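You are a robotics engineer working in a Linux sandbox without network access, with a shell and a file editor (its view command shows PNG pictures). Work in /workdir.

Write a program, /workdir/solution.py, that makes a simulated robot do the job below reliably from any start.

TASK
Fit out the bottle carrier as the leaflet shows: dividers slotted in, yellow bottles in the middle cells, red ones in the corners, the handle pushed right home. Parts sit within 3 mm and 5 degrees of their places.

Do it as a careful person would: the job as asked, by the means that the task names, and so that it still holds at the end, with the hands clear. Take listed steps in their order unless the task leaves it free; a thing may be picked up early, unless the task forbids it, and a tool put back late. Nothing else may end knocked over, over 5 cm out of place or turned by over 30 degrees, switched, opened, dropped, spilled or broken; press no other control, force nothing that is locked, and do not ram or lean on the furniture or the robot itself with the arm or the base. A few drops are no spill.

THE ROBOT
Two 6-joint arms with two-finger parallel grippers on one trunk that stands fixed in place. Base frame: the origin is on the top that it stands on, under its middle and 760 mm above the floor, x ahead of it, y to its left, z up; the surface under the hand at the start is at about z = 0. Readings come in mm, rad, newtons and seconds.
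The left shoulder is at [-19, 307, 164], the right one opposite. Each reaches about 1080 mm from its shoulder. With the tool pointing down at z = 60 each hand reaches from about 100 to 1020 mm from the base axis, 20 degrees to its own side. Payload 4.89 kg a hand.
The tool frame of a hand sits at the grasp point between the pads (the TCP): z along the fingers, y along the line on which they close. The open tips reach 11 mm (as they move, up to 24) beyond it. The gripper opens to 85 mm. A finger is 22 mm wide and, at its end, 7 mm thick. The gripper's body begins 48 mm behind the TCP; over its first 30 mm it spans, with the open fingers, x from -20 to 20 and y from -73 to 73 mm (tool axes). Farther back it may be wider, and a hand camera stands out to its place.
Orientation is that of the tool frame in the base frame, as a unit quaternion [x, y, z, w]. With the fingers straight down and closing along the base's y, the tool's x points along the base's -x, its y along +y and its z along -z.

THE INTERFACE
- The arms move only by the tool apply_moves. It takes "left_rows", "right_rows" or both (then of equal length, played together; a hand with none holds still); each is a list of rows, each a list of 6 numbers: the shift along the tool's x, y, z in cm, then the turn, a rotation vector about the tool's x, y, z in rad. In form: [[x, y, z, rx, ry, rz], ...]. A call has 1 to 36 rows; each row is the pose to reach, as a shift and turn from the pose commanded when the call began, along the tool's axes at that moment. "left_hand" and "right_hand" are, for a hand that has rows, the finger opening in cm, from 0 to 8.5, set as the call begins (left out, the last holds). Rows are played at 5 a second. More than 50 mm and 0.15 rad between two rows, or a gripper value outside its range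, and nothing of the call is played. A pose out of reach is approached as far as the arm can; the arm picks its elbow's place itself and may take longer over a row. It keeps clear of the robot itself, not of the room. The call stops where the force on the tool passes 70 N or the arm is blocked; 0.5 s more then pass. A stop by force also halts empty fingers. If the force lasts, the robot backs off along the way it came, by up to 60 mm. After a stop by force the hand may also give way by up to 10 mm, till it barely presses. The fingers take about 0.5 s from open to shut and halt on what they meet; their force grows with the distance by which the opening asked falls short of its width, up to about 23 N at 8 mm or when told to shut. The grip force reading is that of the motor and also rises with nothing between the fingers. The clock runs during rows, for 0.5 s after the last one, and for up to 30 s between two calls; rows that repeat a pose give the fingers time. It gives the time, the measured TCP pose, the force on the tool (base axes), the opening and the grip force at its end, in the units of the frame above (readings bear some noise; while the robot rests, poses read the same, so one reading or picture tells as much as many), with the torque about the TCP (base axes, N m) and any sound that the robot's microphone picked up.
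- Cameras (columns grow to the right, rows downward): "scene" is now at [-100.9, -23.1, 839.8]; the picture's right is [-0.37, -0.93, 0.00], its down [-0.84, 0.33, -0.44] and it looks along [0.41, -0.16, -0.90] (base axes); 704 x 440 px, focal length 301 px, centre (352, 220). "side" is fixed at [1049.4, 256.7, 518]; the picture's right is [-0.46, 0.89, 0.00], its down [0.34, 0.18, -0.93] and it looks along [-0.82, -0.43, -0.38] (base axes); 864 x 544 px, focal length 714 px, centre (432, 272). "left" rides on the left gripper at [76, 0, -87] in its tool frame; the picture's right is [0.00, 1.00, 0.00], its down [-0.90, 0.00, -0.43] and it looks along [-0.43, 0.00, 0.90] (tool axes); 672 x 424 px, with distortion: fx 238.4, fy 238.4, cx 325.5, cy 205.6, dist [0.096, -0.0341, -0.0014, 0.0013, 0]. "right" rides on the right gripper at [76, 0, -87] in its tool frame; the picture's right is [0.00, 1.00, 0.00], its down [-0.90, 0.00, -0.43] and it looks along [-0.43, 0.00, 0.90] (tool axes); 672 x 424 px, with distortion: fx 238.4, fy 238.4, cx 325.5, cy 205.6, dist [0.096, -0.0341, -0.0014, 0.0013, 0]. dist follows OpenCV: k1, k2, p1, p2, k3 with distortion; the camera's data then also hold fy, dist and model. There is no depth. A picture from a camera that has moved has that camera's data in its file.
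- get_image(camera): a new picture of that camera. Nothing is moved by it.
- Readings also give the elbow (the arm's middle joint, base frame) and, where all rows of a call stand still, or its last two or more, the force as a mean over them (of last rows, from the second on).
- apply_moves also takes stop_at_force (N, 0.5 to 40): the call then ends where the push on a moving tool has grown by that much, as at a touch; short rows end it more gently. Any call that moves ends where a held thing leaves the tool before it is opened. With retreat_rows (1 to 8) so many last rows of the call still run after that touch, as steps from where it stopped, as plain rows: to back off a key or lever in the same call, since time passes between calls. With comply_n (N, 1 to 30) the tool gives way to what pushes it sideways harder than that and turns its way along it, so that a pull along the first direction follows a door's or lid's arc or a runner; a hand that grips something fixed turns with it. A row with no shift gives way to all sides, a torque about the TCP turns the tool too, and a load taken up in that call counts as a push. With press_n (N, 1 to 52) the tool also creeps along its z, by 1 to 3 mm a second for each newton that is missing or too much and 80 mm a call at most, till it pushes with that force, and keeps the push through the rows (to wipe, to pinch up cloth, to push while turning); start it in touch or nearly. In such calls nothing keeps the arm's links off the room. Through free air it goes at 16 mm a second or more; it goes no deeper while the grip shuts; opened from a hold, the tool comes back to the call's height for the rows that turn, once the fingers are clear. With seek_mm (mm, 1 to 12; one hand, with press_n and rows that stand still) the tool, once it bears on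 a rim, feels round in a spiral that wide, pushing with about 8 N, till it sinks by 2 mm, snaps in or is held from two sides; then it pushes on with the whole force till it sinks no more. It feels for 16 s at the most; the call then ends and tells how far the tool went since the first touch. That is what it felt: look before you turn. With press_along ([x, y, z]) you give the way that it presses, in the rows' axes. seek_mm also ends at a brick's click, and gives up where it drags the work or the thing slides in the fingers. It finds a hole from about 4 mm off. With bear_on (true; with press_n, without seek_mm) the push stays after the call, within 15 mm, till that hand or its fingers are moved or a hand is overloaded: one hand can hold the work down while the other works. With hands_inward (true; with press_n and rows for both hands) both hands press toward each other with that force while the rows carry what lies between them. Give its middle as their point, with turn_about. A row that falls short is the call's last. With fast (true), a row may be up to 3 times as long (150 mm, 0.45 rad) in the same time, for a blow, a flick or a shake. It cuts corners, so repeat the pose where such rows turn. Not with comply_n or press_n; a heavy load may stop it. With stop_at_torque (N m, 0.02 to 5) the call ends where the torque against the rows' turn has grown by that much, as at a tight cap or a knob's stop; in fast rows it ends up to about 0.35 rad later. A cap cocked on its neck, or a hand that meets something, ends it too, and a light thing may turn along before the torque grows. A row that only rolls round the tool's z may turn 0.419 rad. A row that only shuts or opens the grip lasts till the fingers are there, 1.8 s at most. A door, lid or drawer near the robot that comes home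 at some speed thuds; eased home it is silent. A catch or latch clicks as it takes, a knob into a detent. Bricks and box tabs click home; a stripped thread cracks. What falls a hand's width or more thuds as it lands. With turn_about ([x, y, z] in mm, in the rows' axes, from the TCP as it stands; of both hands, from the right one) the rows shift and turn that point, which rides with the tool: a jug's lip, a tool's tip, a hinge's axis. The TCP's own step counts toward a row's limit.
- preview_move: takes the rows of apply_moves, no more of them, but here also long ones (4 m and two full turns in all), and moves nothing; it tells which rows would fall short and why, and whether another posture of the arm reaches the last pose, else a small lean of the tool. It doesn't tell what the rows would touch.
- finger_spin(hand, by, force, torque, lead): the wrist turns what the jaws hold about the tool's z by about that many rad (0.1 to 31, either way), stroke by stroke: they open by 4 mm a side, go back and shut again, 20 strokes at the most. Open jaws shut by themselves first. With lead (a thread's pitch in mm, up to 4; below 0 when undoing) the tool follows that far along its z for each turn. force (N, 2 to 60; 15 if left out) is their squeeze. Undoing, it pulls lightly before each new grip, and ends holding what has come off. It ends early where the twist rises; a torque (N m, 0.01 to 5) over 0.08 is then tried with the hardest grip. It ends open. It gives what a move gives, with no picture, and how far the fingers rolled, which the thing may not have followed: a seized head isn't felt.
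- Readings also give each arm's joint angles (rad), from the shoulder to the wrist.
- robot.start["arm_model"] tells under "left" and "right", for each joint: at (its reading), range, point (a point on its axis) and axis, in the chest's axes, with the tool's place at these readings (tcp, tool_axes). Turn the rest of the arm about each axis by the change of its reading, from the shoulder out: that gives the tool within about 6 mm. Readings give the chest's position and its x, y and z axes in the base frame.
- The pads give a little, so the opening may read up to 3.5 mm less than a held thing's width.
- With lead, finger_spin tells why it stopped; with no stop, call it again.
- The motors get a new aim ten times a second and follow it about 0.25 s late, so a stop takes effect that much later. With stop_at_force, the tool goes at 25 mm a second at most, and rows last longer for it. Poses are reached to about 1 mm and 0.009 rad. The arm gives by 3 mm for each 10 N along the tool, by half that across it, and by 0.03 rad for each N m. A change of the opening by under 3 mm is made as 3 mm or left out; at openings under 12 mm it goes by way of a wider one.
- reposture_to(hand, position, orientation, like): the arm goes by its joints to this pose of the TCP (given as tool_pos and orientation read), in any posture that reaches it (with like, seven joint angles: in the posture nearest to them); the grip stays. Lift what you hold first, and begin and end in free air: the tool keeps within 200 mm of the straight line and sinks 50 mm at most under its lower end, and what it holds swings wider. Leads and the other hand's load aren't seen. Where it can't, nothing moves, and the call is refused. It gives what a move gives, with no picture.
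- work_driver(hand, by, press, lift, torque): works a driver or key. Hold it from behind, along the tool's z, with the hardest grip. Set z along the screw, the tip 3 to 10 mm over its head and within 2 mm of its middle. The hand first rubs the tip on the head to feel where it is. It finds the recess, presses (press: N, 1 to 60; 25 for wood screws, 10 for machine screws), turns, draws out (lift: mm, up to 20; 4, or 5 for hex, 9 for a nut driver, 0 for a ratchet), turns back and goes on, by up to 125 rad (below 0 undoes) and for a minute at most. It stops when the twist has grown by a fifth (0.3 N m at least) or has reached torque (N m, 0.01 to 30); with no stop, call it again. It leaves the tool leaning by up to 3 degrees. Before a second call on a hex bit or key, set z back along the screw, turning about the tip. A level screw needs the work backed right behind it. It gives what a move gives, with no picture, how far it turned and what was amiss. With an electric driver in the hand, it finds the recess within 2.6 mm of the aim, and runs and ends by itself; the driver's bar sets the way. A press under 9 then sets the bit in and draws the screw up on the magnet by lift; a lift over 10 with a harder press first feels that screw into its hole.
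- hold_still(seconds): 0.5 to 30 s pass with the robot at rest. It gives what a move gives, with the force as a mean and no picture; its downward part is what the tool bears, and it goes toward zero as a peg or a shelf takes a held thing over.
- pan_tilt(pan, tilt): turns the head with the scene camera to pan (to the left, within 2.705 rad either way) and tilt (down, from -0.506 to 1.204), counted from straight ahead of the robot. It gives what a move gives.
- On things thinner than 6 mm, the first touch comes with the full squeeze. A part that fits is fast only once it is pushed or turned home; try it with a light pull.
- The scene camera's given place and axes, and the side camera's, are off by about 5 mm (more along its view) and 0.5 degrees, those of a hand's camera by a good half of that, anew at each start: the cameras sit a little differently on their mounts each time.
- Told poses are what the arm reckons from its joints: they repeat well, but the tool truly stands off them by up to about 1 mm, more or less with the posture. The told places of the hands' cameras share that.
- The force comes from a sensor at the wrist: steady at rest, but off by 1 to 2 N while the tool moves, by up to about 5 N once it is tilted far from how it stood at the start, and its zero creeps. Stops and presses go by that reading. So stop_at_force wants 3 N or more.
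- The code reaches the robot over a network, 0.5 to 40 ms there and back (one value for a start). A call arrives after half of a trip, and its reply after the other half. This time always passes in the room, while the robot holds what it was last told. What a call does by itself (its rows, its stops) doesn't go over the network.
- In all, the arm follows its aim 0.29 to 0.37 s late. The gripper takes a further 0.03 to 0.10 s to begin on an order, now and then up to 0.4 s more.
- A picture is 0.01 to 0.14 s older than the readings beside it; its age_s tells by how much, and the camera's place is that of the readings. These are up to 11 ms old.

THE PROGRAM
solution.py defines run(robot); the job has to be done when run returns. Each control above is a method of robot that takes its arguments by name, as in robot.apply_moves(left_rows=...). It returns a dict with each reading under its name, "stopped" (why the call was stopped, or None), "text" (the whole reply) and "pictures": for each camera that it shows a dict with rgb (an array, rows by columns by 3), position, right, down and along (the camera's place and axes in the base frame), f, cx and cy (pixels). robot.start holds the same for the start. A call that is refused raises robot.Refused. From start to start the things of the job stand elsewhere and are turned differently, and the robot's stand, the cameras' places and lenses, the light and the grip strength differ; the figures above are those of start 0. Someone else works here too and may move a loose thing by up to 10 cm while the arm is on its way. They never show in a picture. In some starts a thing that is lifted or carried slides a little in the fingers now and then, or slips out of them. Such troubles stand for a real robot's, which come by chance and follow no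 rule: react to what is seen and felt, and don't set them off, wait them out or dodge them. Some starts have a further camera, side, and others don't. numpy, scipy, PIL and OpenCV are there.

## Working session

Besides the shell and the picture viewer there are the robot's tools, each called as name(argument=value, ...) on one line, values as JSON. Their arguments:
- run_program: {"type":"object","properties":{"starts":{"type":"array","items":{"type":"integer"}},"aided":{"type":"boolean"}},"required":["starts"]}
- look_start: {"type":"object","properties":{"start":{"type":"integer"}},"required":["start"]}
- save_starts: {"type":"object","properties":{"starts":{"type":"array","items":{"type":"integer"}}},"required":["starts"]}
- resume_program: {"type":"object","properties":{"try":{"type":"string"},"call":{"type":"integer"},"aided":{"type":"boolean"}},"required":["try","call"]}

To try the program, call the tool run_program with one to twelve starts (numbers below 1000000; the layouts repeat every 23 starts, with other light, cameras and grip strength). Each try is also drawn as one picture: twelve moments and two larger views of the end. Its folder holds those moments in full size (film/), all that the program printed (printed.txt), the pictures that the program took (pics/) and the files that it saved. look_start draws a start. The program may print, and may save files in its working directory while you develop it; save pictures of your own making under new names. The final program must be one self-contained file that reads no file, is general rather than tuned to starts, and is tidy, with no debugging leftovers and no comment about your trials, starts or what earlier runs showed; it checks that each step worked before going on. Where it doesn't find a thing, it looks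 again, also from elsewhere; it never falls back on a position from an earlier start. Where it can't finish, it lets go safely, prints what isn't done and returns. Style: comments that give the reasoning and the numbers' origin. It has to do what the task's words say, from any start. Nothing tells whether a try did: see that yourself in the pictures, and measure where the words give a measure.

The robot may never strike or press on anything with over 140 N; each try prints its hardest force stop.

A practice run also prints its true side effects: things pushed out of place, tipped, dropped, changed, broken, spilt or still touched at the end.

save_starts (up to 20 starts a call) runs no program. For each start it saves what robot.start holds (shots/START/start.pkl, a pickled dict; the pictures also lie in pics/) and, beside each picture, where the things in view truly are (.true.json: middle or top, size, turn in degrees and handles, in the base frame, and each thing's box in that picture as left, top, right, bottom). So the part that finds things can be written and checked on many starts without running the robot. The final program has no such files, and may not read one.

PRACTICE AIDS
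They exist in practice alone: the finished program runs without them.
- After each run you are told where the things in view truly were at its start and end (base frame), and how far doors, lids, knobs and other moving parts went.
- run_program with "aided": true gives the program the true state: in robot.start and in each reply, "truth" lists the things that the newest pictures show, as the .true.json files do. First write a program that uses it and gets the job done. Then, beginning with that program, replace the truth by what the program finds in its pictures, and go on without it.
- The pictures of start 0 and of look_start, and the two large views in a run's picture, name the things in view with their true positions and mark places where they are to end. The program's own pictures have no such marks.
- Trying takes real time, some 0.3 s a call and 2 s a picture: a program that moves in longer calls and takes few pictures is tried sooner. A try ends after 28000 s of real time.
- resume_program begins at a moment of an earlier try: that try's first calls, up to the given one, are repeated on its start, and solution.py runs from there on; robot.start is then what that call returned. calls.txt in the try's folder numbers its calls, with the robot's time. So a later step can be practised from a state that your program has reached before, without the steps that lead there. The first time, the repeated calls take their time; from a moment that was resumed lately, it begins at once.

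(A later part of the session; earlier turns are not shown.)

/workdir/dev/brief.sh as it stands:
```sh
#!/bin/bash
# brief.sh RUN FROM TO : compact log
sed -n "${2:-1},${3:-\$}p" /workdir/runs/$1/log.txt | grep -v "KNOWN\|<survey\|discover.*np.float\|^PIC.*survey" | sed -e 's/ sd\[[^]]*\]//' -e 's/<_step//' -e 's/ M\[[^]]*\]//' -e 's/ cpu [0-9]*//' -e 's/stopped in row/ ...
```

run_program(starts=[44,47,85,98,104,111,114,130], aided=true)

```text
start 44: the program ran to its end; ended at 668 s after 248 calls; force stops 0; side effects: none; picture: runs/038_start44/film.png
truly, at the start (base frame, mm): long divider middle [372.0, 178.0, 52.0], turned -80.0 degrees; short divider middle [249.0, 167.0, 60.0], turned 10.0 degrees; short divider middle [264.0, 78.0, 60.0], turned 10.0 degrees; carrier handle middle [149.0, 138.0, 31.0], turned -170.0 degrees; small red bottle middle [307.0, -403.0, 97.0], turned -110.0 degrees; small yellow bottle middle [320.0, -496.0, 97.0], turned 143.0 degrees; small red bottle middle [329.0, -294.0, 97.0], turned -175.0 degrees; small red bottle middle [209.0, -487.0, 97.0], turned -110.0 degrees; small yellow bottle middle [217.0, -311.0, 97.0], turned -93.0 degrees; small red bottle middle [213.0, -399.0, 97.0], turned -76.0 degrees; bottle carrier leaflet middle [547.0, -463.0, 133.0], turned -88.0 degrees; glass middle [585.0, 81.0, 45.0], turned 159.0 degrees; bottle board middle [260.0, -401.0, 7.0], turned -93.0 degrees; bottle carrier middle [225.0, -117.0, 110.0], turned -90.0 degrees; water carafe middle [610.0, 228.0, 105.0], turned -180.0 degrees; divider board middle [268.0, 160.0, 19.0], turned -80.0 degrees
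truly, at the end (base frame, mm): long divider middle [225.0, -117.0, 46.0], turned -90.0 degrees; short divider middle [225.0, -150.0, 54.0], turned 0.0 degrees; short divider middle [225.0, -84.0, 54.0], turned 0.0 degrees; carrier handle middle [225.0, -120.0, 199.0], turned 180.0 degrees; small red bottle middle [258.0, -182.0, 91.0], turned -64.0 degrees; small yellow bottle middle [193.0, -116.0, 91.0], turned -161.0 degrees; small red bottle middle [191.0, -183.0, 91.0], turned -160.0 degrees; small red bottle middle [258.0, -51.0, 91.0], turned -140.0 degrees; small yellow bottle middle [257.0, -117.0, 91.0], turned -47.0 degrees; small red bottle middle [191.0, -50.0, 91.0], turned 168.0 degrees
The carrier is fitted out.

start 47: the program ran to its end; ended at 655 s after 257 calls; force stops 0; side effects: none; picture: runs/038_start47/film.png
truly, at the start (base frame, mm): long divider middle [376.0, 225.0, 52.0], turned -87.0 degrees; short divider middle [252.0, 228.0, 60.0], turned 3.0 degrees; short divider middle [257.0, 138.0, 60.0], turned 3.0 degrees; carrier handle middle [149.0, 212.0, 31.0], turned -177.0 degrees; small red bottle middle [310.0, -344.0, 97.0], turned -104.0 degrees; small yellow bottle middle [315.0, -431.0, 97.0], turned -87.0 degrees; small red bottle middle [306.0, -256.0, 97.0], turned -70.0 degrees; small red bottle middle [221.0, -437.0, 97.0], turned -104.0 degrees; small yellow bottle middle [212.0, -261.0, 97.0], turned -87.0 degrees; small red bottle middle [217.0, -349.0, 97.0], turned -70.0 degrees; glass middle [591.0, 160.0, 45.0], turned 171.0 degrees; water carafe middle [610.0, 278.0, 105.0], turned 180.0 degrees; bottle board middle [264.0, -346.0, 7.0], turned -87.0 degrees; bottle carrier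 middle [225.0, -67.0, 110.0], turned -90.0 degrees
truly, at the end (base frame, mm): long divider middle [225.0, -66.0, 46.0], turned -90.0 degrees; short divider middle [225.0, -33.0, 54.0], turned 0.0 degrees; short divider middle [225.0, -98.0, 54.0], turned 0.0 degrees; carrier handle middle [225.0, -69.0, 200.0], turned -180.0 degrees; small red bottle middle [191.0, -129.0, 91.0], turned -59.0 degrees; small yellow bottle middle [192.0, -67.0, 91.0], turned -27.0 degrees; small red bottle middle [260.0, -129.0, 91.0], turned -39.0 degrees; small red bottle middle [192.0, 0.0, 91.0], turned 151.0 degrees; small yellow bottle middle [258.0, -65.0, 91.0], turned -57.0 degrees; small red bottle middle [259.0, -1.0, 91.0], turned -124.0 degrees
The carrier is fitted out.

start 85: the program ran to its end; ended at 669 s after 252 calls; force stops 0; side effects: none; picture: runs/038_start85/film.png
truly, at the start (base frame, mm): long divider middle [384.0, 194.0, 52.0], turned -89.0 degrees; short divider middle [261.0, 201.0, 60.0], turned 1.0 degrees; short divider middle [263.0, 111.0, 60.0], turned 1.0 degrees; carrier handle middle [157.0, 187.0, 31.0], turned -179.0 degrees; small red bottle middle [317.0, -336.0, 97.0], turned -107.0 degrees; small yellow bottle middle [317.0, -425.0, 97.0], turned -90.0 degrees; small red bottle middle [317.0, -249.0, 97.0], turned -71.0 degrees; small red bottle middle [222.0, -425.0, 97.0], turned -106.0 degrees; small yellow bottle middle [223.0, -249.0, 97.0], turned -90.0 degrees; small red bottle middle [223.0, -337.0, 97.0], turned -73.0 degrees; bottle carrier leaflet middle [549.0, -396.0, 133.0], turned -88.0 degrees; glass middle [603.0, 142.0, 45.0], turned 171.0 degrees; water carafe middle [610.0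, 278.0, 105.0], turned -180.0 degrees; bottle board middle [270.0, -337.0, 7.0], turned -90.0 degrees
truly, at the end (base frame, mm): long divider middle [225.0, -66.0, 46.0], turned -90.0 degrees; short divider middle [225.0, -33.0, 54.0], turned 0.0 degrees; short divider middle [225.0, -99.0, 54.0], turned 0.0 degrees; carrier handle middle [225.0, -69.0, 199.0], turned -180.0 degrees; small red bottle middle [192.0, -130.0, 91.0], turned -62.0 degrees; small yellow bottle middle [192.0, -66.0, 91.0], turned -30.0 degrees; small red bottle middle [258.0, -131.0, 91.0], turned -56.0 degrees; small red bottle middle [259.0, 0.0, 91.0], turned -151.0 degrees; small yellow bottle middle [259.0, -67.0, 91.0], turned -75.0 degrees; small red bottle middle [192.0, 0.0, 91.0], turned -13.0 degrees
The carrier is fitted out.

start 98: the program ran to its end; ended at 1397 s after 453 calls; force stops 0; side effects: none; picture: runs/038_start98/film.png
truly, at the start (base frame, mm): long divider middle [376.0, 159.0, 52.0], turned -92.0 degrees; short divider middle [253.0, 173.0, 60.0], turned -2.0 degrees; short divider middle [250.0, 83.0, 60.0], turned -2.0 degrees; carrier handle middle [149.0, 164.0, 31.0], turned 178.0 degrees; small red bottle middle [318.0, -409.0, 97.0], turned -107.0 degrees; small yellow bottle middle [304.0, -496.0, 97.0], turned -94.0 degrees; small red bottle middle [436.0, -365.0, 28.0], turned -162.0 degrees; small red bottle middle [223.0, -498.0, 97.0], turned -107.0 degrees; small yellow bottle middle [224.0, -321.0, 97.0], turned -90.0 degrees; small red bottle middle [224.0, -409.0, 97.0], turned -73.0 degrees; bottle carrier middle [225.0, -117.0, 110.0], turned -90.0 degrees; bottle board middle [270.0, -409.0, 7.0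], turned -90.0 degrees; divider board middle [271.0, 162.0, 19.0], turned -92.0 degrees; glass middle [606.0, 121.0, 45.0], turned 166.0 degrees; water carafe middle [610.0, 228.0, 105.0], turned 180.0 degrees
truly, at the end (base frame, mm): long divider middle [129.0, -141.0, 46.0], turned -152.0 degrees; short divider middle [100.0, -157.0, 54.0], turned -62.0 degrees; short divider middle [228.0, 50.0, 60.0], turned -9.0 degrees; carrier handle middle [152.0, 144.0, 31.0], turned 170.0 degrees; small red bottle middle [318.0, -410.0, 97.0], turned -107.0 degrees; small yellow bottle middle [304.0, -496.0, 97.0], turned -94.0 degrees; small red bottle middle [436.0, -365.0, 28.0], turned -162.0 degrees; small red bottle middle [223.0, -498.0, 97.0], turned -107.0 degrees; small yellow bottle middle [224.0, -321.0, 97.0], turned -90.0 degrees; small red bottle middle [224.0, -409.0, 97.0], turned -73.0 degrees; bottle carrier middle [129.0, -142.0, 110.0], turned -152.0 degrees; divider board middle [272.0, 124.0, 19.0], turned -100.0 degrees
The long divider: the carrier has been moved. Looking again.
The long divider: it has been moved. Looking again.
The long divider: it has been moved. Looking again.
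The long divider: it has been moved. Looking again.
The long divider: it slipped from the fingers. Looking again.
The short divider: it slipped from the fingers. Looking again.
The short divider: it is stuck above its place. Looking again.
The short divider: it is not where it was. Looking again.
The short divider: it did not go into its opening. Looking again.
The short divider: it did not go into its opening. Looking again.
Stopped: the right arm could not get out of the way.
Not done: short divider, short divider, yellow bottle, yellow bottle, red bottle, red bottle, red bottle, red bottle, handle.

start 104: the program ran to its end; ended at 1071 s after 373 calls; force stops 0; side effects: none; picture: runs/038_start104/film.png
truly, at the start (base frame, mm): long divider middle [390.0, 248.0, 52.0], turned -92.0 degrees; short divider middle [267.0, 262.0, 60.0], turned -2.0 degrees; short divider middle [264.0, 172.0, 60.0], turned -2.0 degrees; carrier handle middle [163.0, 254.0, 31.0], turned 178.0 degrees; small red bottle middle [317.0, -287.0, 97.0], turned -107.0 degrees; small yellow bottle middle [317.0, -375.0, 97.0], turned -90.0 degrees; small red bottle middle [317.0, -199.0, 97.0], turned -73.0 degrees; small red bottle middle [223.0, -375.0, 97.0], turned -107.0 degrees; small yellow bottle middle [223.0, -199.0, 97.0], turned -90.0 degrees; small red bottle middle [223.0, -287.0, 97.0], turned -73.0 degrees; bottle carrier leaflet middle [546.0, -378.0, 133.0], turned -92.0 degrees; glass middle [606.0, 222.0, 45.0], turned 173.0 degrees; water carafe middle [610.0, 328.0, 105.0], turned 180.0 degrees; bottle board middle [270.0, -287.0, 7.0], turned -90.0 degrees; divider board middle [285.0, 252.0, 19.0], turned -92.0 degrees; bottle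 carrier middle [225.0, -17.0, 110.0], turned -90.0 degrees
truly, at the end (base frame, mm): long divider middle [226.0, -17.0, 46.0], turned -90.0 degrees; short divider middle [226.0, -49.0, 54.0], turned 0.0 degrees; short divider middle [390.0, -12.0, 46.0], turned 80.0 degrees; carrier handle middle [163.0, 254.0, 31.0], turned 178.0 degrees; small red bottle middle [317.0, -287.0, 97.0], turned -107.0 degrees; small yellow bottle middle [317.0, -375.0, 97.0], turned -90.0 degrees; small red bottle middle [317.0, -199.0, 97.0], turned -73.0 degrees; small red bottle middle [223.0, -375.0, 97.0], turned -107.0 degrees; small yellow bottle middle [223.0, -199.0, 97.0], turned -90.0 degrees; small red bottle middle [223.0, -287.0, 97.0], turned -73.0 degrees; divider board middle [284.0, 252.0, 19.0], turned -92.0 degrees; water carafe middle [610.0, 328.0, 105.0], turned 180.0 degrees; glass middle [606.0, 222.0, 45.0], turned 173.0 degrees; orange middle [520.0, 513.0, 38.0], turned -177.0 degrees; fruit bowl middle [555.0, 503.0, 36.0], turned -180.0 degrees; bottle carrier middle [225.0, -17.0, 110.0], turned -90.0 degrees
The short divider: it slipped from the fingers. Looking again.
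The short divider: it is not where it was. Looking again.
The short divider: there is no room to take it and bring it to its place. Looking again.
The short divider: it slipped from the fingers. Looking again.
The short divider: it is not where it was. Looking again.
The short divider: it slipped from the fingers. Looking again.
The short divider: it has been moved. Looking again.
The short divider: it has been moved. Looking again.
The short divider: it has been moved. Looking again.
The short divider: it has been moved. Looking again.
Stopped: the short divider could not be put in.
Not done: short divider, yellow bottle, yellow bottle, red bottle, red bottle, red bottle, red bottle, handle.

start 111: the program ran to its end; ended at 702 s after 263 calls; force stops 0; side effects: none; picture: runs/038_start111/film.png
truly, at the start (base frame, mm): long divider middle [394.0, 241.0, 52.0], turned -92.0 degrees; short divider middle [272.0, 256.0, 60.0], turned -2.0 degrees; short divider middle [268.0, 166.0, 60.0], turned -2.0 degrees; carrier handle middle [168.0, 249.0, 31.0], turned 178.0 degrees; small red bottle middle [317.0, -287.0, 97.0], turned -107.0 degrees; small yellow bottle middle [317.0, -375.0, 97.0], turned -90.0 degrees; small red bottle middle [317.0, -199.0, 97.0], turned -73.0 degrees; small red bottle middle [215.0, -400.0, 97.0], turned 84.0 degrees; small yellow bottle middle [223.0, -199.0, 97.0], turned -90.0 degrees; small red bottle middle [223.0, -287.0, 97.0], turned -73.0 degrees; bottle carrier leaflet middle [551.0, -387.0, 133.0], turned -87.0 degrees; glass middle [581.0, 209.0, 45.0], turned 161.0 degrees; water carafe middle [610.0, 328.0, 105.0], turned 180.0 degrees; divider board middle [289.0, 245.0, 19.0],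 turned -92.0 degrees; bottle carrier middle [225.0, -17.0, 110.0], turned -90.0 degrees; apple middle [592.0, 504.0, 37.0], turned -179.0 degrees
truly, at the end (base frame, mm): long divider middle [226.0, -17.0, 46.0], turned -90.0 degrees; short divider middle [225.0, 16.0, 54.0], turned 0.0 degrees; short divider middle [226.0, -50.0, 54.0], turned 0.0 degrees; carrier handle middle [226.0, -19.0, 199.0], turned -180.0 degrees; small red bottle middle [191.0, -81.0, 91.0], turned -77.0 degrees; small yellow bottle middle [193.0, -16.0, 91.0], turned -30.0 degrees; small red bottle middle [260.0, -81.0, 91.0], turned -58.0 degrees; small red bottle middle [259.0, 48.0, 91.0], turned 9.0 degrees; small yellow bottle middle [259.0, -17.0, 91.0], turned -75.0 degrees; small red bottle middle [193.0, 50.0, 91.0], turned -28.0 degrees
The carrier is fitted out.

start 114: the program ran to its end; ended at 657 s after 254 calls; force stops 0; side effects: none; picture: runs/038_start114/film.png
truly, at the start (base frame, mm): long divider middle [376.0, 151.0, 52.0], turned -86.0 degrees; short divider middle [253.0, 152.0, 60.0], turned 4.0 degrees; short divider middle [259.0, 63.0, 60.0], turned 4.0 degrees; carrier handle middle [150.0, 134.0, 31.0], turned -176.0 degrees; small red bottle middle [317.0, -387.0, 97.0], turned -107.0 degrees; small yellow bottle middle [317.0, -475.0, 97.0], turned -90.0 degrees; small red bottle middle [317.0, -300.0, 97.0], turned -74.0 degrees; small red bottle middle [223.0, -475.0, 97.0], turned -107.0 degrees; small yellow bottle middle [223.0, -299.0, 97.0], turned -90.0 degrees; small red bottle middle [223.0, -387.0, 97.0], turned -73.0 degrees; bottle board middle [270.0, -387.0, 7.0], turned -90.0 degrees; bottle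 carrier middle [225.0, -117.0, 110.0], turned -90.0 degrees; bottle carrier leaflet middle [539.0, -435.0, 133.0], turned -90.0 degrees; divider board middle [271.0, 144.0, 19.0], turned -86.0 degrees; glass middle [606.0, 101.0, 45.0], turned 167.0 degrees; water carafe middle [610.0, 228.0, 105.0], turned -180.0 degrees
truly, at the end (base frame, mm): long divider middle [225.0, -115.0, 46.0], turned -89.0 degrees; short divider middle [225.0, -148.0, 54.0], turned 0.0 degrees; short divider middle [225.0, -82.0, 54.0], turned 0.0 degrees; carrier handle middle [224.0, -118.0, 199.0], turned -180.0 degrees; small red bottle middle [259.0, -180.0, 91.0], turned -62.0 degrees; small yellow bottle middle [192.0, -114.0, 91.0], turned -30.0 degrees; small red bottle middle [192.0, -181.0, 91.0], turned -59.0 degrees; small red bottle middle [191.0, -51.0, 91.0], turned 164.0 degrees; small yellow bottle middle [257.0, -115.0, 91.0], turned -59.0 degrees; small red bottle middle [258.0, -50.0, 91.0], turned -117.0 degrees
The carrier is fitted out.

start 130: the program ran to its end; ended at 797 s after 304 calls; force stops 0; side effects: none; picture: runs/038_start130/film.png
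truly, at the start (base frame, mm): long divider middle [393.0, 201.0, 52.0], turned -90.0 degrees; short divider middle [270.0, 211.0, 60.0], turned 0.0 degrees; short divider middle [270.0, 121.0, 60.0], turned 0.0 degrees; carrier handle middle [166.0, 199.0, 31.0], turned -180.0 degrees; small red bottle middle [317.0, -337.0, 97.0], turned -107.0 degrees; small yellow bottle middle [317.0, -424.0, 97.0], turned -90.0 degrees; small red bottle middle [364.0, -137.0, 28.0], turned 139.0 degrees; small red bottle middle [234.0, -454.0, 97.0], turned -159.0 degrees; small yellow bottle middle [223.0, -249.0, 97.0], turned -90.0 degrees; small red bottle middle [223.0, -337.0, 97.0], turned -73.0 degrees; glass middle [609.0, 157.0, 45.0], turned -172.0 degrees; bottle carrier middle [224.0, -66.0, 110.0], turned -90.0 degrees; bottle carrier leaflet middle [548.0, -391.0, 133.0], turned -90.0 degrees; bottle board middle [270.0, -337.0, 7.0], turned -90.0 degrees; water carafe middle [610.0, 278.0, 105.0], turned 180.0 degrees; divider board middle [288.0, 201.0, 19.0], turned -90.0 degrees
truly, at the end (base frame, mm): long divider middle [224.0, -66.0, 46.0], turned -90.0 degrees; short divider middle [224.0, -33.0, 54.0], turned 0.0 degrees; short divider middle [224.0, -99.0, 54.0], turned 0.0 degrees; carrier handle middle [225.0, -69.0, 199.0], turned 180.0 degrees; small red bottle middle [190.0, -130.0, 91.0], turned -63.0 degrees; small yellow bottle middle [191.0, -68.0, 91.0], turned -38.0 degrees; small red bottle middle [259.0, 0.0, 91.0], turned -102.0 degrees; small red bottle middle [257.0, -132.0, 91.0], turned -129.0 degrees; small yellow bottle middle [257.0, -66.0, 91.0], turned -75.0 degrees; small red bottle middle [191.0, 1.0, 91.0], turned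 -20.0 degrees
The red bottle: it slipped from the fingers. Looking again.
The carrier is fitted out.
```

```bash
cd /workdir/dev; W=180 ./brief.sh 038_start98 | grep -v "discover" | head -n 150
```

```text
  l t7.2 n14 f p[400.2,286.0,729.4] F[0.8,0.1,-0.6] w85.3 travel<park<look_down 
REPOSTURE right 8.5 [-10.5,-573.3,466.4] [2.051,-1.168,0.0,1.569,0.546,1.574,2.051] [2.05,-1.17,0.0,1.57,0.55,1.57,2.05] None
REPOSTURE right 9.7 [-69.8,-460.9,513.6] [1.703,-1.065,0.0,1.55,0.777,1.571,1.702] [1.71,-1.07,0.0,1.55,0.79,1.57,1.71] None
REPOSTURE right 11.0 [-59.8,-337.9,560.0] [1.372,-0.969,0.0,1.539,1.021,1.573,1.372] [1.37,-0.97,0.0,1.54,1.02,1.57,1.37] None
REPOSTURE right 12.2 [14.1,-236.6,606.0] [1.072,-0.859,0.0,1.524,1.262,1.595,1.063] [1.03,-0.87,0.0,1.52,1.25,1.57,1.03] None
REPOSTURE right 13.5 [135.1,-185.3,650.7] [0.693,-0.766,0.0,1.504,1.487,1.576,0.691] [0.68,-0.77,0.0,1.51,1.49,1.57,0.68] None
REPOSTURE right 14.7 [274.3,-200.9,691.7] [0.34,-0.668,0.0,1.489,1.717,1.566,0.34] [0.34,-0.67,0.0,1.49,1.72,1.57,0.34] None
REPOSTURE right 16.0 [400.1,-285.4,729.8] [0.0,-0.565,0.0,1.471,1.95,1.569,-0.003] [0.0,-0.57,0.0,1.47,1.95,1.57,0.0] None
  r t41.7 n15 f p[399.8,-285.4,729.9] F[-1.3,-0.7,-0.9] w85.3 travel<park<travel 
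   f carrier s0.91 n539 [-11.5,0.5,0.1,0.7] ERR[0.6,12.4,0.2] tilt 0/0.0 dyaw 0.4 fit
=== STEP ('long',None) [0.0,0.0,8.0]
CHOSE long [377.0,159.0,52.0] 7.5 ('left',[0.0,0.0,74.0],'lean',15.0)
  l t82.2 n16 f p[377.1,159.3,267.8] F[0.5,-0.5,1.2] w34.8 travel<reach<take 
PIC 012_review left review<reach<take
   f short s0.56 n125 [0.7,-0.5,0.2,-0.2] ERR[0.2,1.1,0.3] tilt 0/0.0 dyaw -0.2 fit
   f short s0.57 n125 [1.4,-0.5,0.0,0.0] ERR[-0.4,1.2,0.2] tilt 0/0.0 dyaw 0.0 fit
   f short s0.76 n149 [0.4,-0.6,0.1,-0.0] ERR[0.3,1.3,0.7] tilt 0/0.0 dyaw 0.1 fit
   f short s0.76 n149 [0.7,-0.6,-0.0,-0.1] ERR[0.1,1.3,0.6] tilt 0/0.0 dyaw 0.1 fit
   f long s0.69 n66 [0.5,0.6,-0.0,-0.1] ERR[0.0,0.7,0.1] tilt 0/0.0 dyaw 0.0 fit
   f long s0.73 n66 [0.6,1.0,0.0,-0.0] ERR[-0.3,0.8,0.1] tilt 0/0.0 dyaw 0.1 fit
  l t88.8 n9 f8.0 p[376.4,160.0,143.5] F[0.6,-0.9,1.6] w34.8 reach<take 
PIC 013_review left review<reach<take
   f short s0.65 n59 [0.3,0.1,0.3,0.1] ERR[-0.1,1.1,0.7] tilt 0/0.0 dyaw -0.0 fit
   f short s0.66 n59 [0.9,0.5,-0.0,0.1] ERR[-0.7,0.7,0.3] tilt 0/0.0 dyaw -0.1 fit
   f short s0.65 n180 [-0.0,0.1,0.1,-0.1] ERR[0.3,1.2,0.8] tilt 0/0.0 dyaw 0.0 fit
   f short s0.66 n180 [0.0,0.1,0.1,-0.1] ERR[0.3,1.2,0.7] tilt 0/0.0 dyaw 0.1 fit
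   f long s0.80 n64 [0.2,0.2,0.1,0.0] ERR[-0.2,1.0,0.2] tilt 0/0.0 dyaw 0.1 fit
   f long s0.80 n64 [0.3,0.3,0.1,0.0] ERR[-0.3,1.0,0.2] tilt 0/0.0 dyaw 0.1 fit
  l t92.7 n8 f8.0 p[375.6,160.1,89.1] F[0.3,-1.2,0.9] w34.8 reach<take 
  l t94.3 n4 f p[375.6,160.1,89.1] F[0.1,-1.4,1.3] w6.1 grip<shut<take 
  l t96.4 n7 f p[375.7,159.4,127.8] F[0.2,-1.0,0.3] w6.1 take 
  l t110.1 n17 f20.0 p[350.6,-116.4,167.6] F[0.5,-0.5,0.3] w6.4 travel<carry<arrive 
PIC 014_sight left sight<arrive
   f long s0.06 n52 [0.0,-0.1,0.0,0.0,0.0,-0.0] ERR[-5.5,-26.3,21.1] tilt 6/0.0 dyaw -1.1 measure_load
   f long s0.32 n50 [-3.4,-0.0,-9.3,-0.0,-0.3,0.0] ERR[-7.4,-31.8,29.3] tilt 6/0.3 dyaw -1.1 measure_load
   f long s0.21 n48 [-12.7,-0.0,-17.4,-0.0,17.9,-0.0] ERR[-8.1,-33.7,35.3] tilt 6/17.9 dyaw -1.1 measure_load
   f carrier s0.75 n238 [1.4,-0.9,0.3,-0.6] ERR[0.1,1.5,0.4] tilt 0/0.0 dyaw 0.2 fit
   f carrier s0.78 n238 [1.5,-0.9,0.3,-0.6] ERR[0.1,1.4,0.4] tilt 0/0.0 dyaw 0.2 fit
  l t116.9 n9 f6 p[225.1,-117.8,168.1] F[3.3,-1.9,1.8] w6.7 leg<advance 
PIC 015_sight left sight<leg<advance
   f long s0.06 n55 [-0.1,0.0,-0.1,0.0,0.0,-0.0] ERR[-18.9,-23.1,18.7] tilt 15/0.3 dyaw 1.3 measure_load
   f long s0.33 n47 [-2.6,-0.0,-12.5,-0.0,-3.0,0.0] ERR[-21.5,-29.7,30.2] tilt 15/3.3 dyaw 1.3 measure_load
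   f long s0.29 n50 [-11.8,-0.0,-16.8,-0.0,20.0,0.0] ERR[-20.9,-28.3,32.8] tilt 15/19.7 dyaw 1.3 measure_load
   f carrier s0.06 n254 [0.1,-0.1,-0.1,-0.0] ERR[61.0,-7.5,0.3] tilt 0/0.0 dyaw 18.1 fit
   f carrier s0.09 n253 [3.5,-2.0,-0.1,1.6] ERR[59.1,-10.9,0.4] tilt 0/0.0 dyaw 19.7 fit
  l t123.4 n6 f20.0 p[349.1,-119.0,166.8] F[0.2,-0.4,0.8] w6.4 advance 
>>> The long divider: the carrier has been moved. Looking again.
  l t126.3 n11 f p[348.9,-118.8,311.9] F[0.7,-0.6,-0.1] w6.4 let_go 
  l t145.9 n22 f20.0 p[376.3,159.0,132.3] F[0.0,-1.0,12.4] w6.4 travel<carry<set_down 
PIC 016_set_down left set_down<let_go
   f long s0.06 n55 [0.0,-0.0,0.0,-0.0,0.0,0.0] ERR[-5.7,-27.9,19.8] tilt 7/0.2 dyaw 1.0 measure_load
   f long s0.33 n47 [-3.0,-0.0,-11.5,-0.0,-3.2,0.0] ERR[-6.0,-35.4,30.3] tilt 7/3.0 dyaw 1.0 measure_load
   f long s0.26 n50 [-9.7,0.1,-18.0,0.0,20.9,0.0] ERR[-5.8,-31.5,35.9] tilt 7/21.1 dyaw 1.0 measure_load
  l t147.7 n7 f8.0 p[376.5,159.3,132.4] F[0.4,-1.9,3.2] w6.4 set_down<let_go row 5: TOUCH
  l t149.3 n4 f p[375.3,160.5,132.0] F[0.5,-1.5,1.6] w15.9 grip<release<set_down 
  l t151.8 n9 f p[375.7,147.6,190.5] F[0.7,-1.0,1.0] w15.9 set_down<let_go 
  l t153.9 n7 f p[375.4,147.5,268.1] F[0.1,-1.1,1.0] w15.9 rise<set_down<let_go 
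  l t160.4 n19 f p[401.4,284.8,730.0] F[0.8,0.1,-0.5] w15.9 travel<park<look_down 
   f carrier s0.90 n448 [10.4,-0.1,0.1,0.2]  fit
  r t170.9 n15 f p[399.8,-285.3,729.3] F[-1.7,-0.4,-0.9] w85.3 travel<park<travel 
   f carrier s0.90 n448 [10.4,-0.1,0.1,0.2]  fit
CHOSE long [358.0,209.0,32.0] 10.4 ('left',[2.0,-17.0,38.0],'lean',60.0)
  l t198.5 n16 f p[349.9,214.8,268.7] F[-2.2,2.2,-2.9] w85.3 travel<reach<take 
PIC 022_review left review<reach<take
   f short s0.69 n187 [0.2,-0.0,0.2,-0.5] ERR[0.9,1.1,0.5] tilt 0/0.0 dyaw -0.1 fit
   f short s0.67 n187 [0.3,0.0,0.2,-0.6] ERR[0.8,1.0,0.5] tilt 0/0.0 dyaw -0.2 fit
   f short s0.69 n130 [0.3,-0.1,0.2,-0.2] ERR[1.1,1.2,0.6] tilt 0/0.0 dyaw -0.8 fit
   f short s0.71 n128 [0.3,-0.1,0.2,-0.1] ERR[1.0,1.2,0.6] tilt 0/0.0 dyaw -0.8 fit
   f long s0.80 n174 [0.4,-0.3,-0.5,0.0] ERR[0.8,1.0,0.5] tilt 97/97.1 dyaw -0.0 fit
   f long s0.87 n173 [0.7,-0.4,-0.6,0.0] ERR[0.9,1.3,0.5] tilt 97/97.1 dyaw -0.0 fit
   f long s0.81 n172 [0.7,-2.9,-0.6,-1.2,0.0,-0.2] ERR[0.6,2.0,2.9] tilt 97/98.3 dyaw 0.0 fit
  l t206.9 n10 f8.0 p[350.4,215.5,102.3] F[-1.4,2.8,-2.4] w84.7 reach<take<turn_over 
PIC 023_review left review<reach<take
   f short s0.87 n139 [0.3,0.1,-0.0,0.2] ERR[0.5,1.0,0.5] tilt 0/0.0 dyaw 0.1 fit
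   f short s0.87 n139 [0.4,0.3,-0.1,0.2] ERR[0.4,0.9,0.4] tilt 0/0.0 dyaw 0.1 fit
   f short s0.70 n177 [0.3,0.5,0.2,0.1] ERR[0.7,0.7,0.8] tilt 0/0.0 dyaw -0.7 fit
   f short s0.70 n177 [0.5,0.8,-0.0,0.0] ERR[0.5,0.5,0.6] tilt 0/0.0 dyaw -0.8 fit
   f long s0.76 n133 [-0.7,-0.3,0.5,0.1] ERR[0.3,0.7,1.0] tilt 97/97.1 dyaw -0.2 fit
   f long s0.77 n133 [-0.9,-0.3,0.5,0.1] ERR[0.3,0.5,0.9] tilt 97/97.1 dyaw -0.2 fit
   f long s0.76 n133 [-0.9,-0.6,0.5,0.4,0.1,-0.2] ERR[0.3,0.6,1.3] tilt 97/96.7 dyaw -0.1 fit
  l t210.8 n8 f8.0 p[355.7,215.6,52.1] F[-1.5,2.4,-2.7] w84.7 reach<take<turn_over 
  l t212.7 n6 f5 p[356.7,215.1,44.0] F[-1.4,2.8,-2.8] w84.7 reach<take<turn_over 
  l t214.3 n4 f p[356.9,215.4,44.2] F[-1.1,2.4,-2.9] w74.8 grip<shut<take 
  l t216.6 n8 f p[356.3,215.5,100.0] F[-1.3,2.6,-4.9] w74.8 take<turn_over<stand_up 
  l t221.5 n9 f20.0 p[400.3,214.6,152.3] F[-1.5,2.5,-3.4] w74.8 travel<carry<set_down 
  l t239.7 n36 f20.0 p[322.2,-138.8,151.1] F[-0.9,2.2,-2.7] w74.8 travel<carry<set_down 
PIC 024_set_down left set_down<turn_over<stand_up
   f long s0.67 n136 [2.1,0.5,-0.7,-0.1,0.8,-0.0] ERR[0.8,-0.4,0.5] tilt 91/90.2 dyaw -88.9 measure_load
   f long s0.71 n135 [2.6,0.6,-1.0,-0.0,0.4,-0.0] ERR[0.8,0.1,0.5] tilt 91/90.2 dyaw -62.1 measure_load
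  l t242.4 n7 f8.0 p[321.3,-140.7,123.5] F[-1.0,2.5,-1.8] w74.8 set_down<turn_over<stand_up 
PIC 025_set_down left set_down<turn_over<stand_up
   f long s0.75 n136 [0.3,-0.1,-0.2,0.1,-0.6,-0.0] ERR[0.6,-0.0,0.0] tilt 91/90.2 dyaw -6.9 measure_load
   f long s0.74 n136 [0.3,-0.1,-0.2,0.1,-0.7,-0.0] ERR[0.6,0.0,0.0] tilt 91/90.2 dyaw 0.5 measure_load
  l t245.2 n7 f8.0 p[321.2,-141.2,99.4] F[-1.5,2.4,-1.3] w74.8 set_down<turn_over<stand_up row 7: TOUCH
  l t246.9 n4 f p[321.2,-141.2,99.4] F[-1.0,2.6,-2.4] w81.2 grip<release<set_down 
  l t249.4 n9 f p[320.8,-95.5,131.6] F[-1.0,2.2,-2.6] w81.2 set_down<turn_over<stand_up 
  l t251.8 n9 f p[320.4,-95.5,268.1] F[-1.0,2.5,-2.3] w81.2 rise<set_down<turn_over 
CHOSE long [321.0,-156.0,96.0] 10.7 ('right',[88.0,0.0,67.0],'lean',45.0)
  l t256.4 n18 f p[401.6,284.6,730.3] F[0.7,-0.1,-0.7] w81.2 travel<park<travel 
  r t260.7 n18 f p[350.3,-152.7,268.2] F[-1.0,-0.7,1.3] w35.1 travel<reach<take 
PIC 026_review right review<reach<take
   f carrier s0.70 n451 [1.5,0.5,-0.2,0.1] ERR[3.3,8.8,-0.2] tilt 0/0.0 dyaw -0.6 fit
   f carrier s0.70 n451 [1.6,0.6,-0.1,0.1] ERR[3.3,8.6,-0.1] tilt 0/0.0 dyaw -0.6 fit
   f bottle s0.88 n170 [-0.0,-0.7,0.2] ERR[-0.1,-0.5,-0.7] tilt 0/0.0 fit
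   f bottle s0.88 n170 [-0.3,-1.1,-0.2] ERR[-0.3,-0.9,-1.1] tilt 0/0.0 fit
   f long s0.12 n49 [-0.0,-0.0,-0.2,-0.2] ERR[-4.8,-83.5,84.0] tilt 90/89.9 dyaw 12.1 fit
   f long s0.08 n112 [0.0,1.3,-0.8,-1.8] ERR[-5.3,-84.8,84.1] tilt 90/89.9 dyaw 12.1 fit
>>> The long divider: it has been moved. Looking again.
  r t269.2 n18 f p[400.1,-285.8,729.8] F[-1.5,-0.5,-1.0] w35.1 travel<park<look_down 
   f carrier s0.90 n449 [-1.4,-0.5,0.1,-0.1]  fit
  r t279.7 n15 f p[400.4,-285.3,729.7] F[-1.5,-0.7,-0.9] w35.1 travel<park<travel 
   f carrier s0.90 n449 [-1.4,-0.5,0.1,-0.1]  fit
CHOSE long [327.0,-72.0,12.0] 3.2 ('left',[2.0,-17.0,38.0],'lean',50.0)
  l t302.0 n17 f p[326.1,-76.4,267.3] F[1.1,-3.3,2.1] w85.3 travel<reach<take 
PIC 032_review left review<reach<take
   f carrier s0.59 n242 [-1.1,-1.4,0.9,0.4] ERR[2.3,10.2,0.7] tilt 0/0.0 dyaw -0.2 fit
   f carrier s0.74 n221 [7.8,-1.7,0.5,0.1] ERR[-1.0,2.0,0.3] tilt 0/0.0 dyaw -0.5 fit
   f short s0.69 n185 [0.5,-0.8,0.6,0.4] ERR[0.5,1.7,1.0] tilt 0/0.0 dyaw 0.6 fit
   f short s0.66 n185 [1.1,-1.2,0.2,0.4] ERR[-0.0,2.2,0.6] tilt 0/0.0 dyaw 0.7 fit
   f long s0.85 n166 [-0.9,-0.2,-1.0,-0.0] ERR[-0.1,0.9,0.2] tilt 90/89.5 dyaw 0.0 fit
   f long s0.83 n157 [-1.1,-0.1,-1.1,0.0] ERR[-0.3,1.1,0.2] tilt 90/89.5 dyaw -0.1 fit
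   f long s0.85 n170 [-0.9,-0.5,-1.1,-0.7,-0.0,1.5] ERR[-0.3,0.8,0.5] tilt 90/90.2 dyaw 0.0 fit
  l t311.2 n11 f8.0 p[324.8,-74.8,83.3] F[0.9,-3.4,2.6] w85.3 reach<take<turn_over 
PIC 033_review left review<reach<take
   f carrier s0.64 n83 [-0.3,0.2,0.1,-0.1] ERR[-0.7,2.3,0.4] tilt 0/0.0 dyaw -0.6 fit
   f carrier s0.66 n83 [-0.4,0.1,0.1,-0.2] ERR[-0.8,2.4,0.4] tilt 0/0.0 dyaw -0.7 fit
   f short s0.63 n187 [-0.4,-0.1,0.1,-0.4] ERR[0.9,1.7,1.1] tilt 0/0.0 dyaw 0.2 fit
   f short s0.62 n187 [-0.5,-0.1,0.2,-0.4] ERR[1.0,1.7,1.2] tilt 0/0.0 dyaw 0.2 fit
   f long s0.74 n140 [-0.2,-0.5,0.3,0.1] ERR[0.2,1.0,0.8] tilt 90/89.5 dyaw -0.1 fit
   f long s0.73 n140 [-0.2,-0.5,0.4,0.1] ERR[0.3,1.0,0.8] tilt 90/89.5 dyaw -0.1 fit
   f long s0.75 n140 [-0.1,-0.5,0.3,0.6,0.1,0.3] ERR[0.2,0.9,0.8] tilt 90/88.8 dyaw -0.0 fit
  l t315.1 n8 f8.0 p[325.6,-75.1,32.5] F[1.1,-3.9,2.9] w85.3 reach<take<turn_over 
  l t317.0 n6 f5 p[325.3,-74.9,25.0] F[0.7,-3.6,2.6] w85.3 reach<take<turn_over 
  l t318.6 n4 f p[326.2,-75.1,25.3] F[0.8,-3.3,2.8] w74.8 grip<shut<take 
  l t320.9 n8 f p[325.5,-75.0,82.1] F[1.2,-3.8,1.4] w74.8 take<turn_over<stand_up 
  l t327.8 n21 f20.0 p[321.8,-139.6,151.5] F[-1.5,2.2,-2.7] w74.8 travel<carry<set_down 
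PIC 034_set_down left set_down<turn_over<stand_up
   f long s0.66 n136 [1.3,0.2,-1.3,0.1,0.9,-0.1] ERR[-0.1,-1.4,-0.1] tilt 90/90.0 dyaw -83.6 measure_load
   f long s0.73 n136 [2.3,0.2,-2.9,0.1,0.1,-0.1] ERR[-0.1,0.5,0.4] tilt 90/90.0 dyaw 70.7 measure_load
  l t330.6 n7 f8.0 p[321.2,-144.1,122.2] F[-1.3,2.5,-2.4] w74.8 set_down<turn_over<stand_up 
PIC 035_set_down left set_down<turn_over<stand_up
   f long s0.71 n136 [0.1,0.0,-0.2,0.1,0.3,-0.1] ERR[0.5,0.2,0.2] tilt 91/90.1 dyaw -60.3 measure_load
   f long s0.71 n136 [0.1,0.0,-0.2,0.1,0.2,-0.1] ERR[0.5,0.2,0.2] tilt 91/90.1 dyaw -58.5 measure_load
  l t333.4 n7 f8.0 p[321.4,-143.7,97.7] F[-1.4,2.4,-1.4] w74.8 set_down<turn_over<stand_up row 7: TOUCH
  l t335.1 n4 f p[321.4,-143.7,97.6] F[-0.9,2.2,-1.8] w81.2 grip<release<set_down 
  l t337.6 n9 f p[320.9,-98.5,131.1] F[-1.4,2.1,-2.3] w81.2 set_down<turn_over<stand_up 
  l t340.1 n9 f p[320.9,-98.4,267.8] F[-1.7,1.9,-2.4] w81.2 rise<set_down<turn_over 
CHOSE long [322.0,-156.0,96.0] 10.7 ('right',[88.0,0.0,67.0],'lean',45.0)
  l t344.7 n18 f p[401.1,285.2,730.6] F[0.1,-0.4,0.0] w81.2 travel<park<travel 
  r t349.0 n18 f p[351.1,-155.5,267.6] F[-1.4,-0.7,0.9] w35.1 travel<reach<take 
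```

View /workdir/runs/038_start98/film.png

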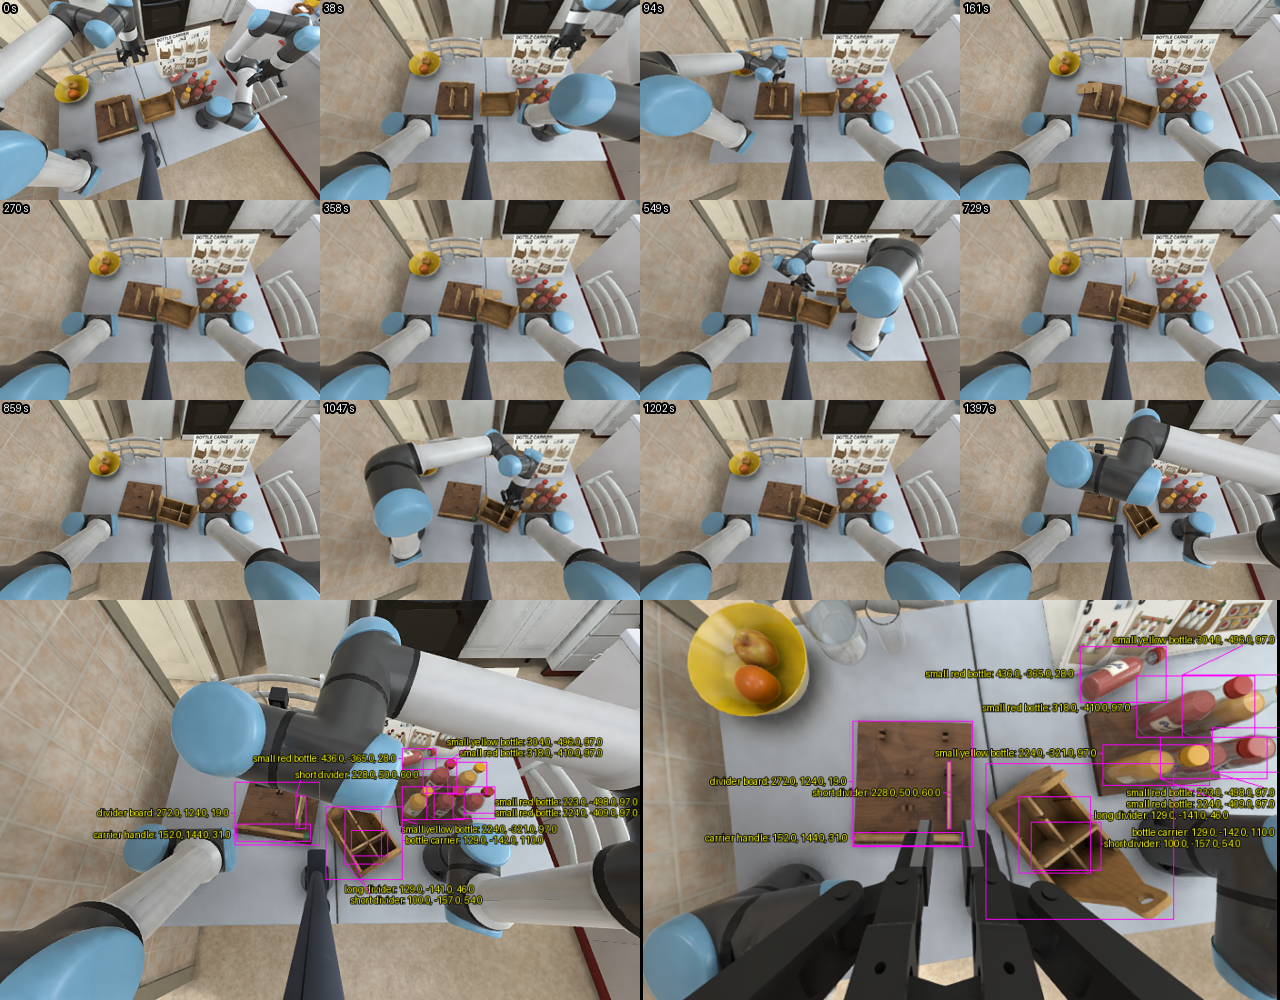

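```bash
cd /workdir/dev; cat lib.py; sed -n 1,400p /workdir/runs/038_start98/calls.txt | sed -n 25,50p | cut -c1-220
```

```text
import glob,pickle,sys,os,time
sys.path.insert(0,'/workdir/dev')
for _f in sorted(glob.glob('/workdir/src/[a-z]_*.py')): exec(compile(open(_f).read(),_f,'exec'))
_d=pickle.load(open('/workdir/shots/12/start.pkl','rb'))
ARMS={h:Arm(h,_d['arm_model'][h],np.array(_d['chest position'])) for h in HANDS}
def load(f): return pickle.load(open(f,'rb'))
def toolof(p,h): n=p['now']; return pose(n[h+'_tool_pos'],Rotation.from_quat(n[h+'_orientation']).as_matrix())
def blockers(p):
    n=p['now']; cam=np.array(p['position'])
    b=np.vstack([x for h in HANDS for x in (*ARMS[h].links(np.delete(n[h+'_joint angles'],2)),place_balls(toolof(p,h),gripper_balls(n[h+'_width'])))])
    return b[np.linalg.norm(b[:,:3]-cam,axis=1)>b[:,3]+30]
def view(f,corr=np.eye(4)):
    p=load(f) if isinstance(f,str) else f; v=View(p,corr,blockers(p)); v.p=p; v.name=f if isinstance(f,str) else ''; return v
NAMES={'long':'long divider','short':'short divider','handle':'carrier handle','carrier':'bottle carrier'}
def true_pose(kind,t):
    c=np.array(t['centre'])
    if kind=='carrier': return pose((*c[:2],0))@turn(Z,t['yaw'])
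    if kind in('long','short'): return pose(c)@turn(Z,t['yaw'])@shift(0,0,-t['size'][2]/2)
    if kind=='bottle': return pose((*c[:2],t['foot_top_z'][0]))
    return pose(c)@turn(Z,t['yaw']+90)@shift(-121)@turn(Y,90)
def true_things(truth):
    out=[]
    for t in truth:
        kind=next((k for k,v in NAMES.items() if v==t['name']),'bottle' if 'small' in t['name'] else None)
        if kind: th=Thing(kind,true_pose(kind,t),t['name'].split()[1] if kind=='bottle' else None); th.t=t; out.append(th)
    return out
def draw(v,items,scale=2,crop=None,gain=1.3,label=''):
    im=np.clip(cv2.resize(v.p['rgb'][:,:,::-1],None,fx=scale,fy=scale,interpolation=cv2.INTER_CUBIC)*float(gain),0,255).astype(np.uint8)
    for th,others in items:
        e=Edges(v,th,others)
        if not len(e.at): continue
        o,w=e.nearest(1.2)
        for a,oo,ww in zip(e.at,o,w):
            c=(0,255,0) if abs(oo)<.8 and ww>.4 else (0,0,255) if ww>.4 else (255,128,0)
            cv2.circle(im,tuple(np.rint(((a+.5)*scale-.5)*16).astype(int)),16,c,-1,cv2.LINE_AA,4)
    if crop: im=im[int(crop[1]*scale):int(crop[3]*scale),int(crop[0]*scale):int(crop[2]*scale)].copy()
    cv2.putText(im,label or os.path.basename(v.name),(8,22),0,.6,(0,255,255),2); return im
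def sheet(ims,cols,out='/workdir/dev/m.png'):
    H=max(i.shape[0] for i in ims);W=max(i.shape[1] for i in ims)
    ims=[cv2.copyMakeBorder(i,0,H-i.shape[0],0,W-i.shape[1],0) for i in ims]
    while len(ims)%cols: ims.append(np.zeros_like(ims[0]))
    cv2.imwrite(out,np.vstack([np.hstack(ims[i:i+cols]) for i in range(0,len(ims),cols)]))
np.set_printoptions(precision=2,suppress=True,linewidth=170)
@lru_cache(None)
def cal(run):
    out={}
    for h,tag in(('right','r'),('left','l')):
        V=[view(f) for f in sorted(glob.glob(f'/workdir/runs/{run}/*cal{tag}.pkl'))]
        oth=[t for t in true_things(V[0].p['truth']) if t.kind!='carrier']
        y={'0':-117,'2':-117,'7':-117,'8':-17}[run.split('start')[1]]
        out[h],out['C']=calibrate(V,Thing('carrier',pose((228,y-4,0))@turn(Z,-88)),oth)
    out['scene']=np.eye(4); return out
def cview(run,i):
    f=glob.glob(f'/workdir/runs/{run}/{i:03d}_*pkl')[0] if isinstance(i,int) else i; p=load(f); v=view(p,cal(run)[p['camera']]); v.name=f; return v
def lview(run,i):
    f=glob.glob(f'/workdir/runs/{run}/{i:03d}_*pkl')[0]; p=load(f); v=view(p,p['mount']); v.name=f
    v.things=[Thing(k,T,c) for k,T,c,s in p['things']]; v.carrier=next((t for t in v.things if t.kind=='carrier'),None)
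    v.held=next((v.things[i] for i,G in p['load'].values()),None); return v
def raw(v,scale=2,crop=None,gain=1.3): return draw(v,[],scale,crop,gain)
25 46.2 s get_image
26 50.1 s apply_moves
27 50.1 s get_image
28 56.5 s apply_moves
29 56.5 s get_image
30 61.1 s apply_moves
31 61.1 s get_image
32 63.0 s apply_moves
33 63.0 s get_image
34 82.2 s apply_moves
35 82.2 s get_image
36 88.8 s apply_moves
37 88.8 s get_image
38 92.7 s apply_moves
39 94.3 s apply_moves
40 96.4 s apply_moves
41 110.1 s apply_moves
42 110.2 s get_image
43 116.9 s apply_moves
44 116.9 s get_image
45 123.4 s apply_moves
46 126.3 s apply_moves
47 145.9 s apply_moves
48 145.9 s get_image
49 147.7 s apply_moves
50 149.3 s apply_moves
```

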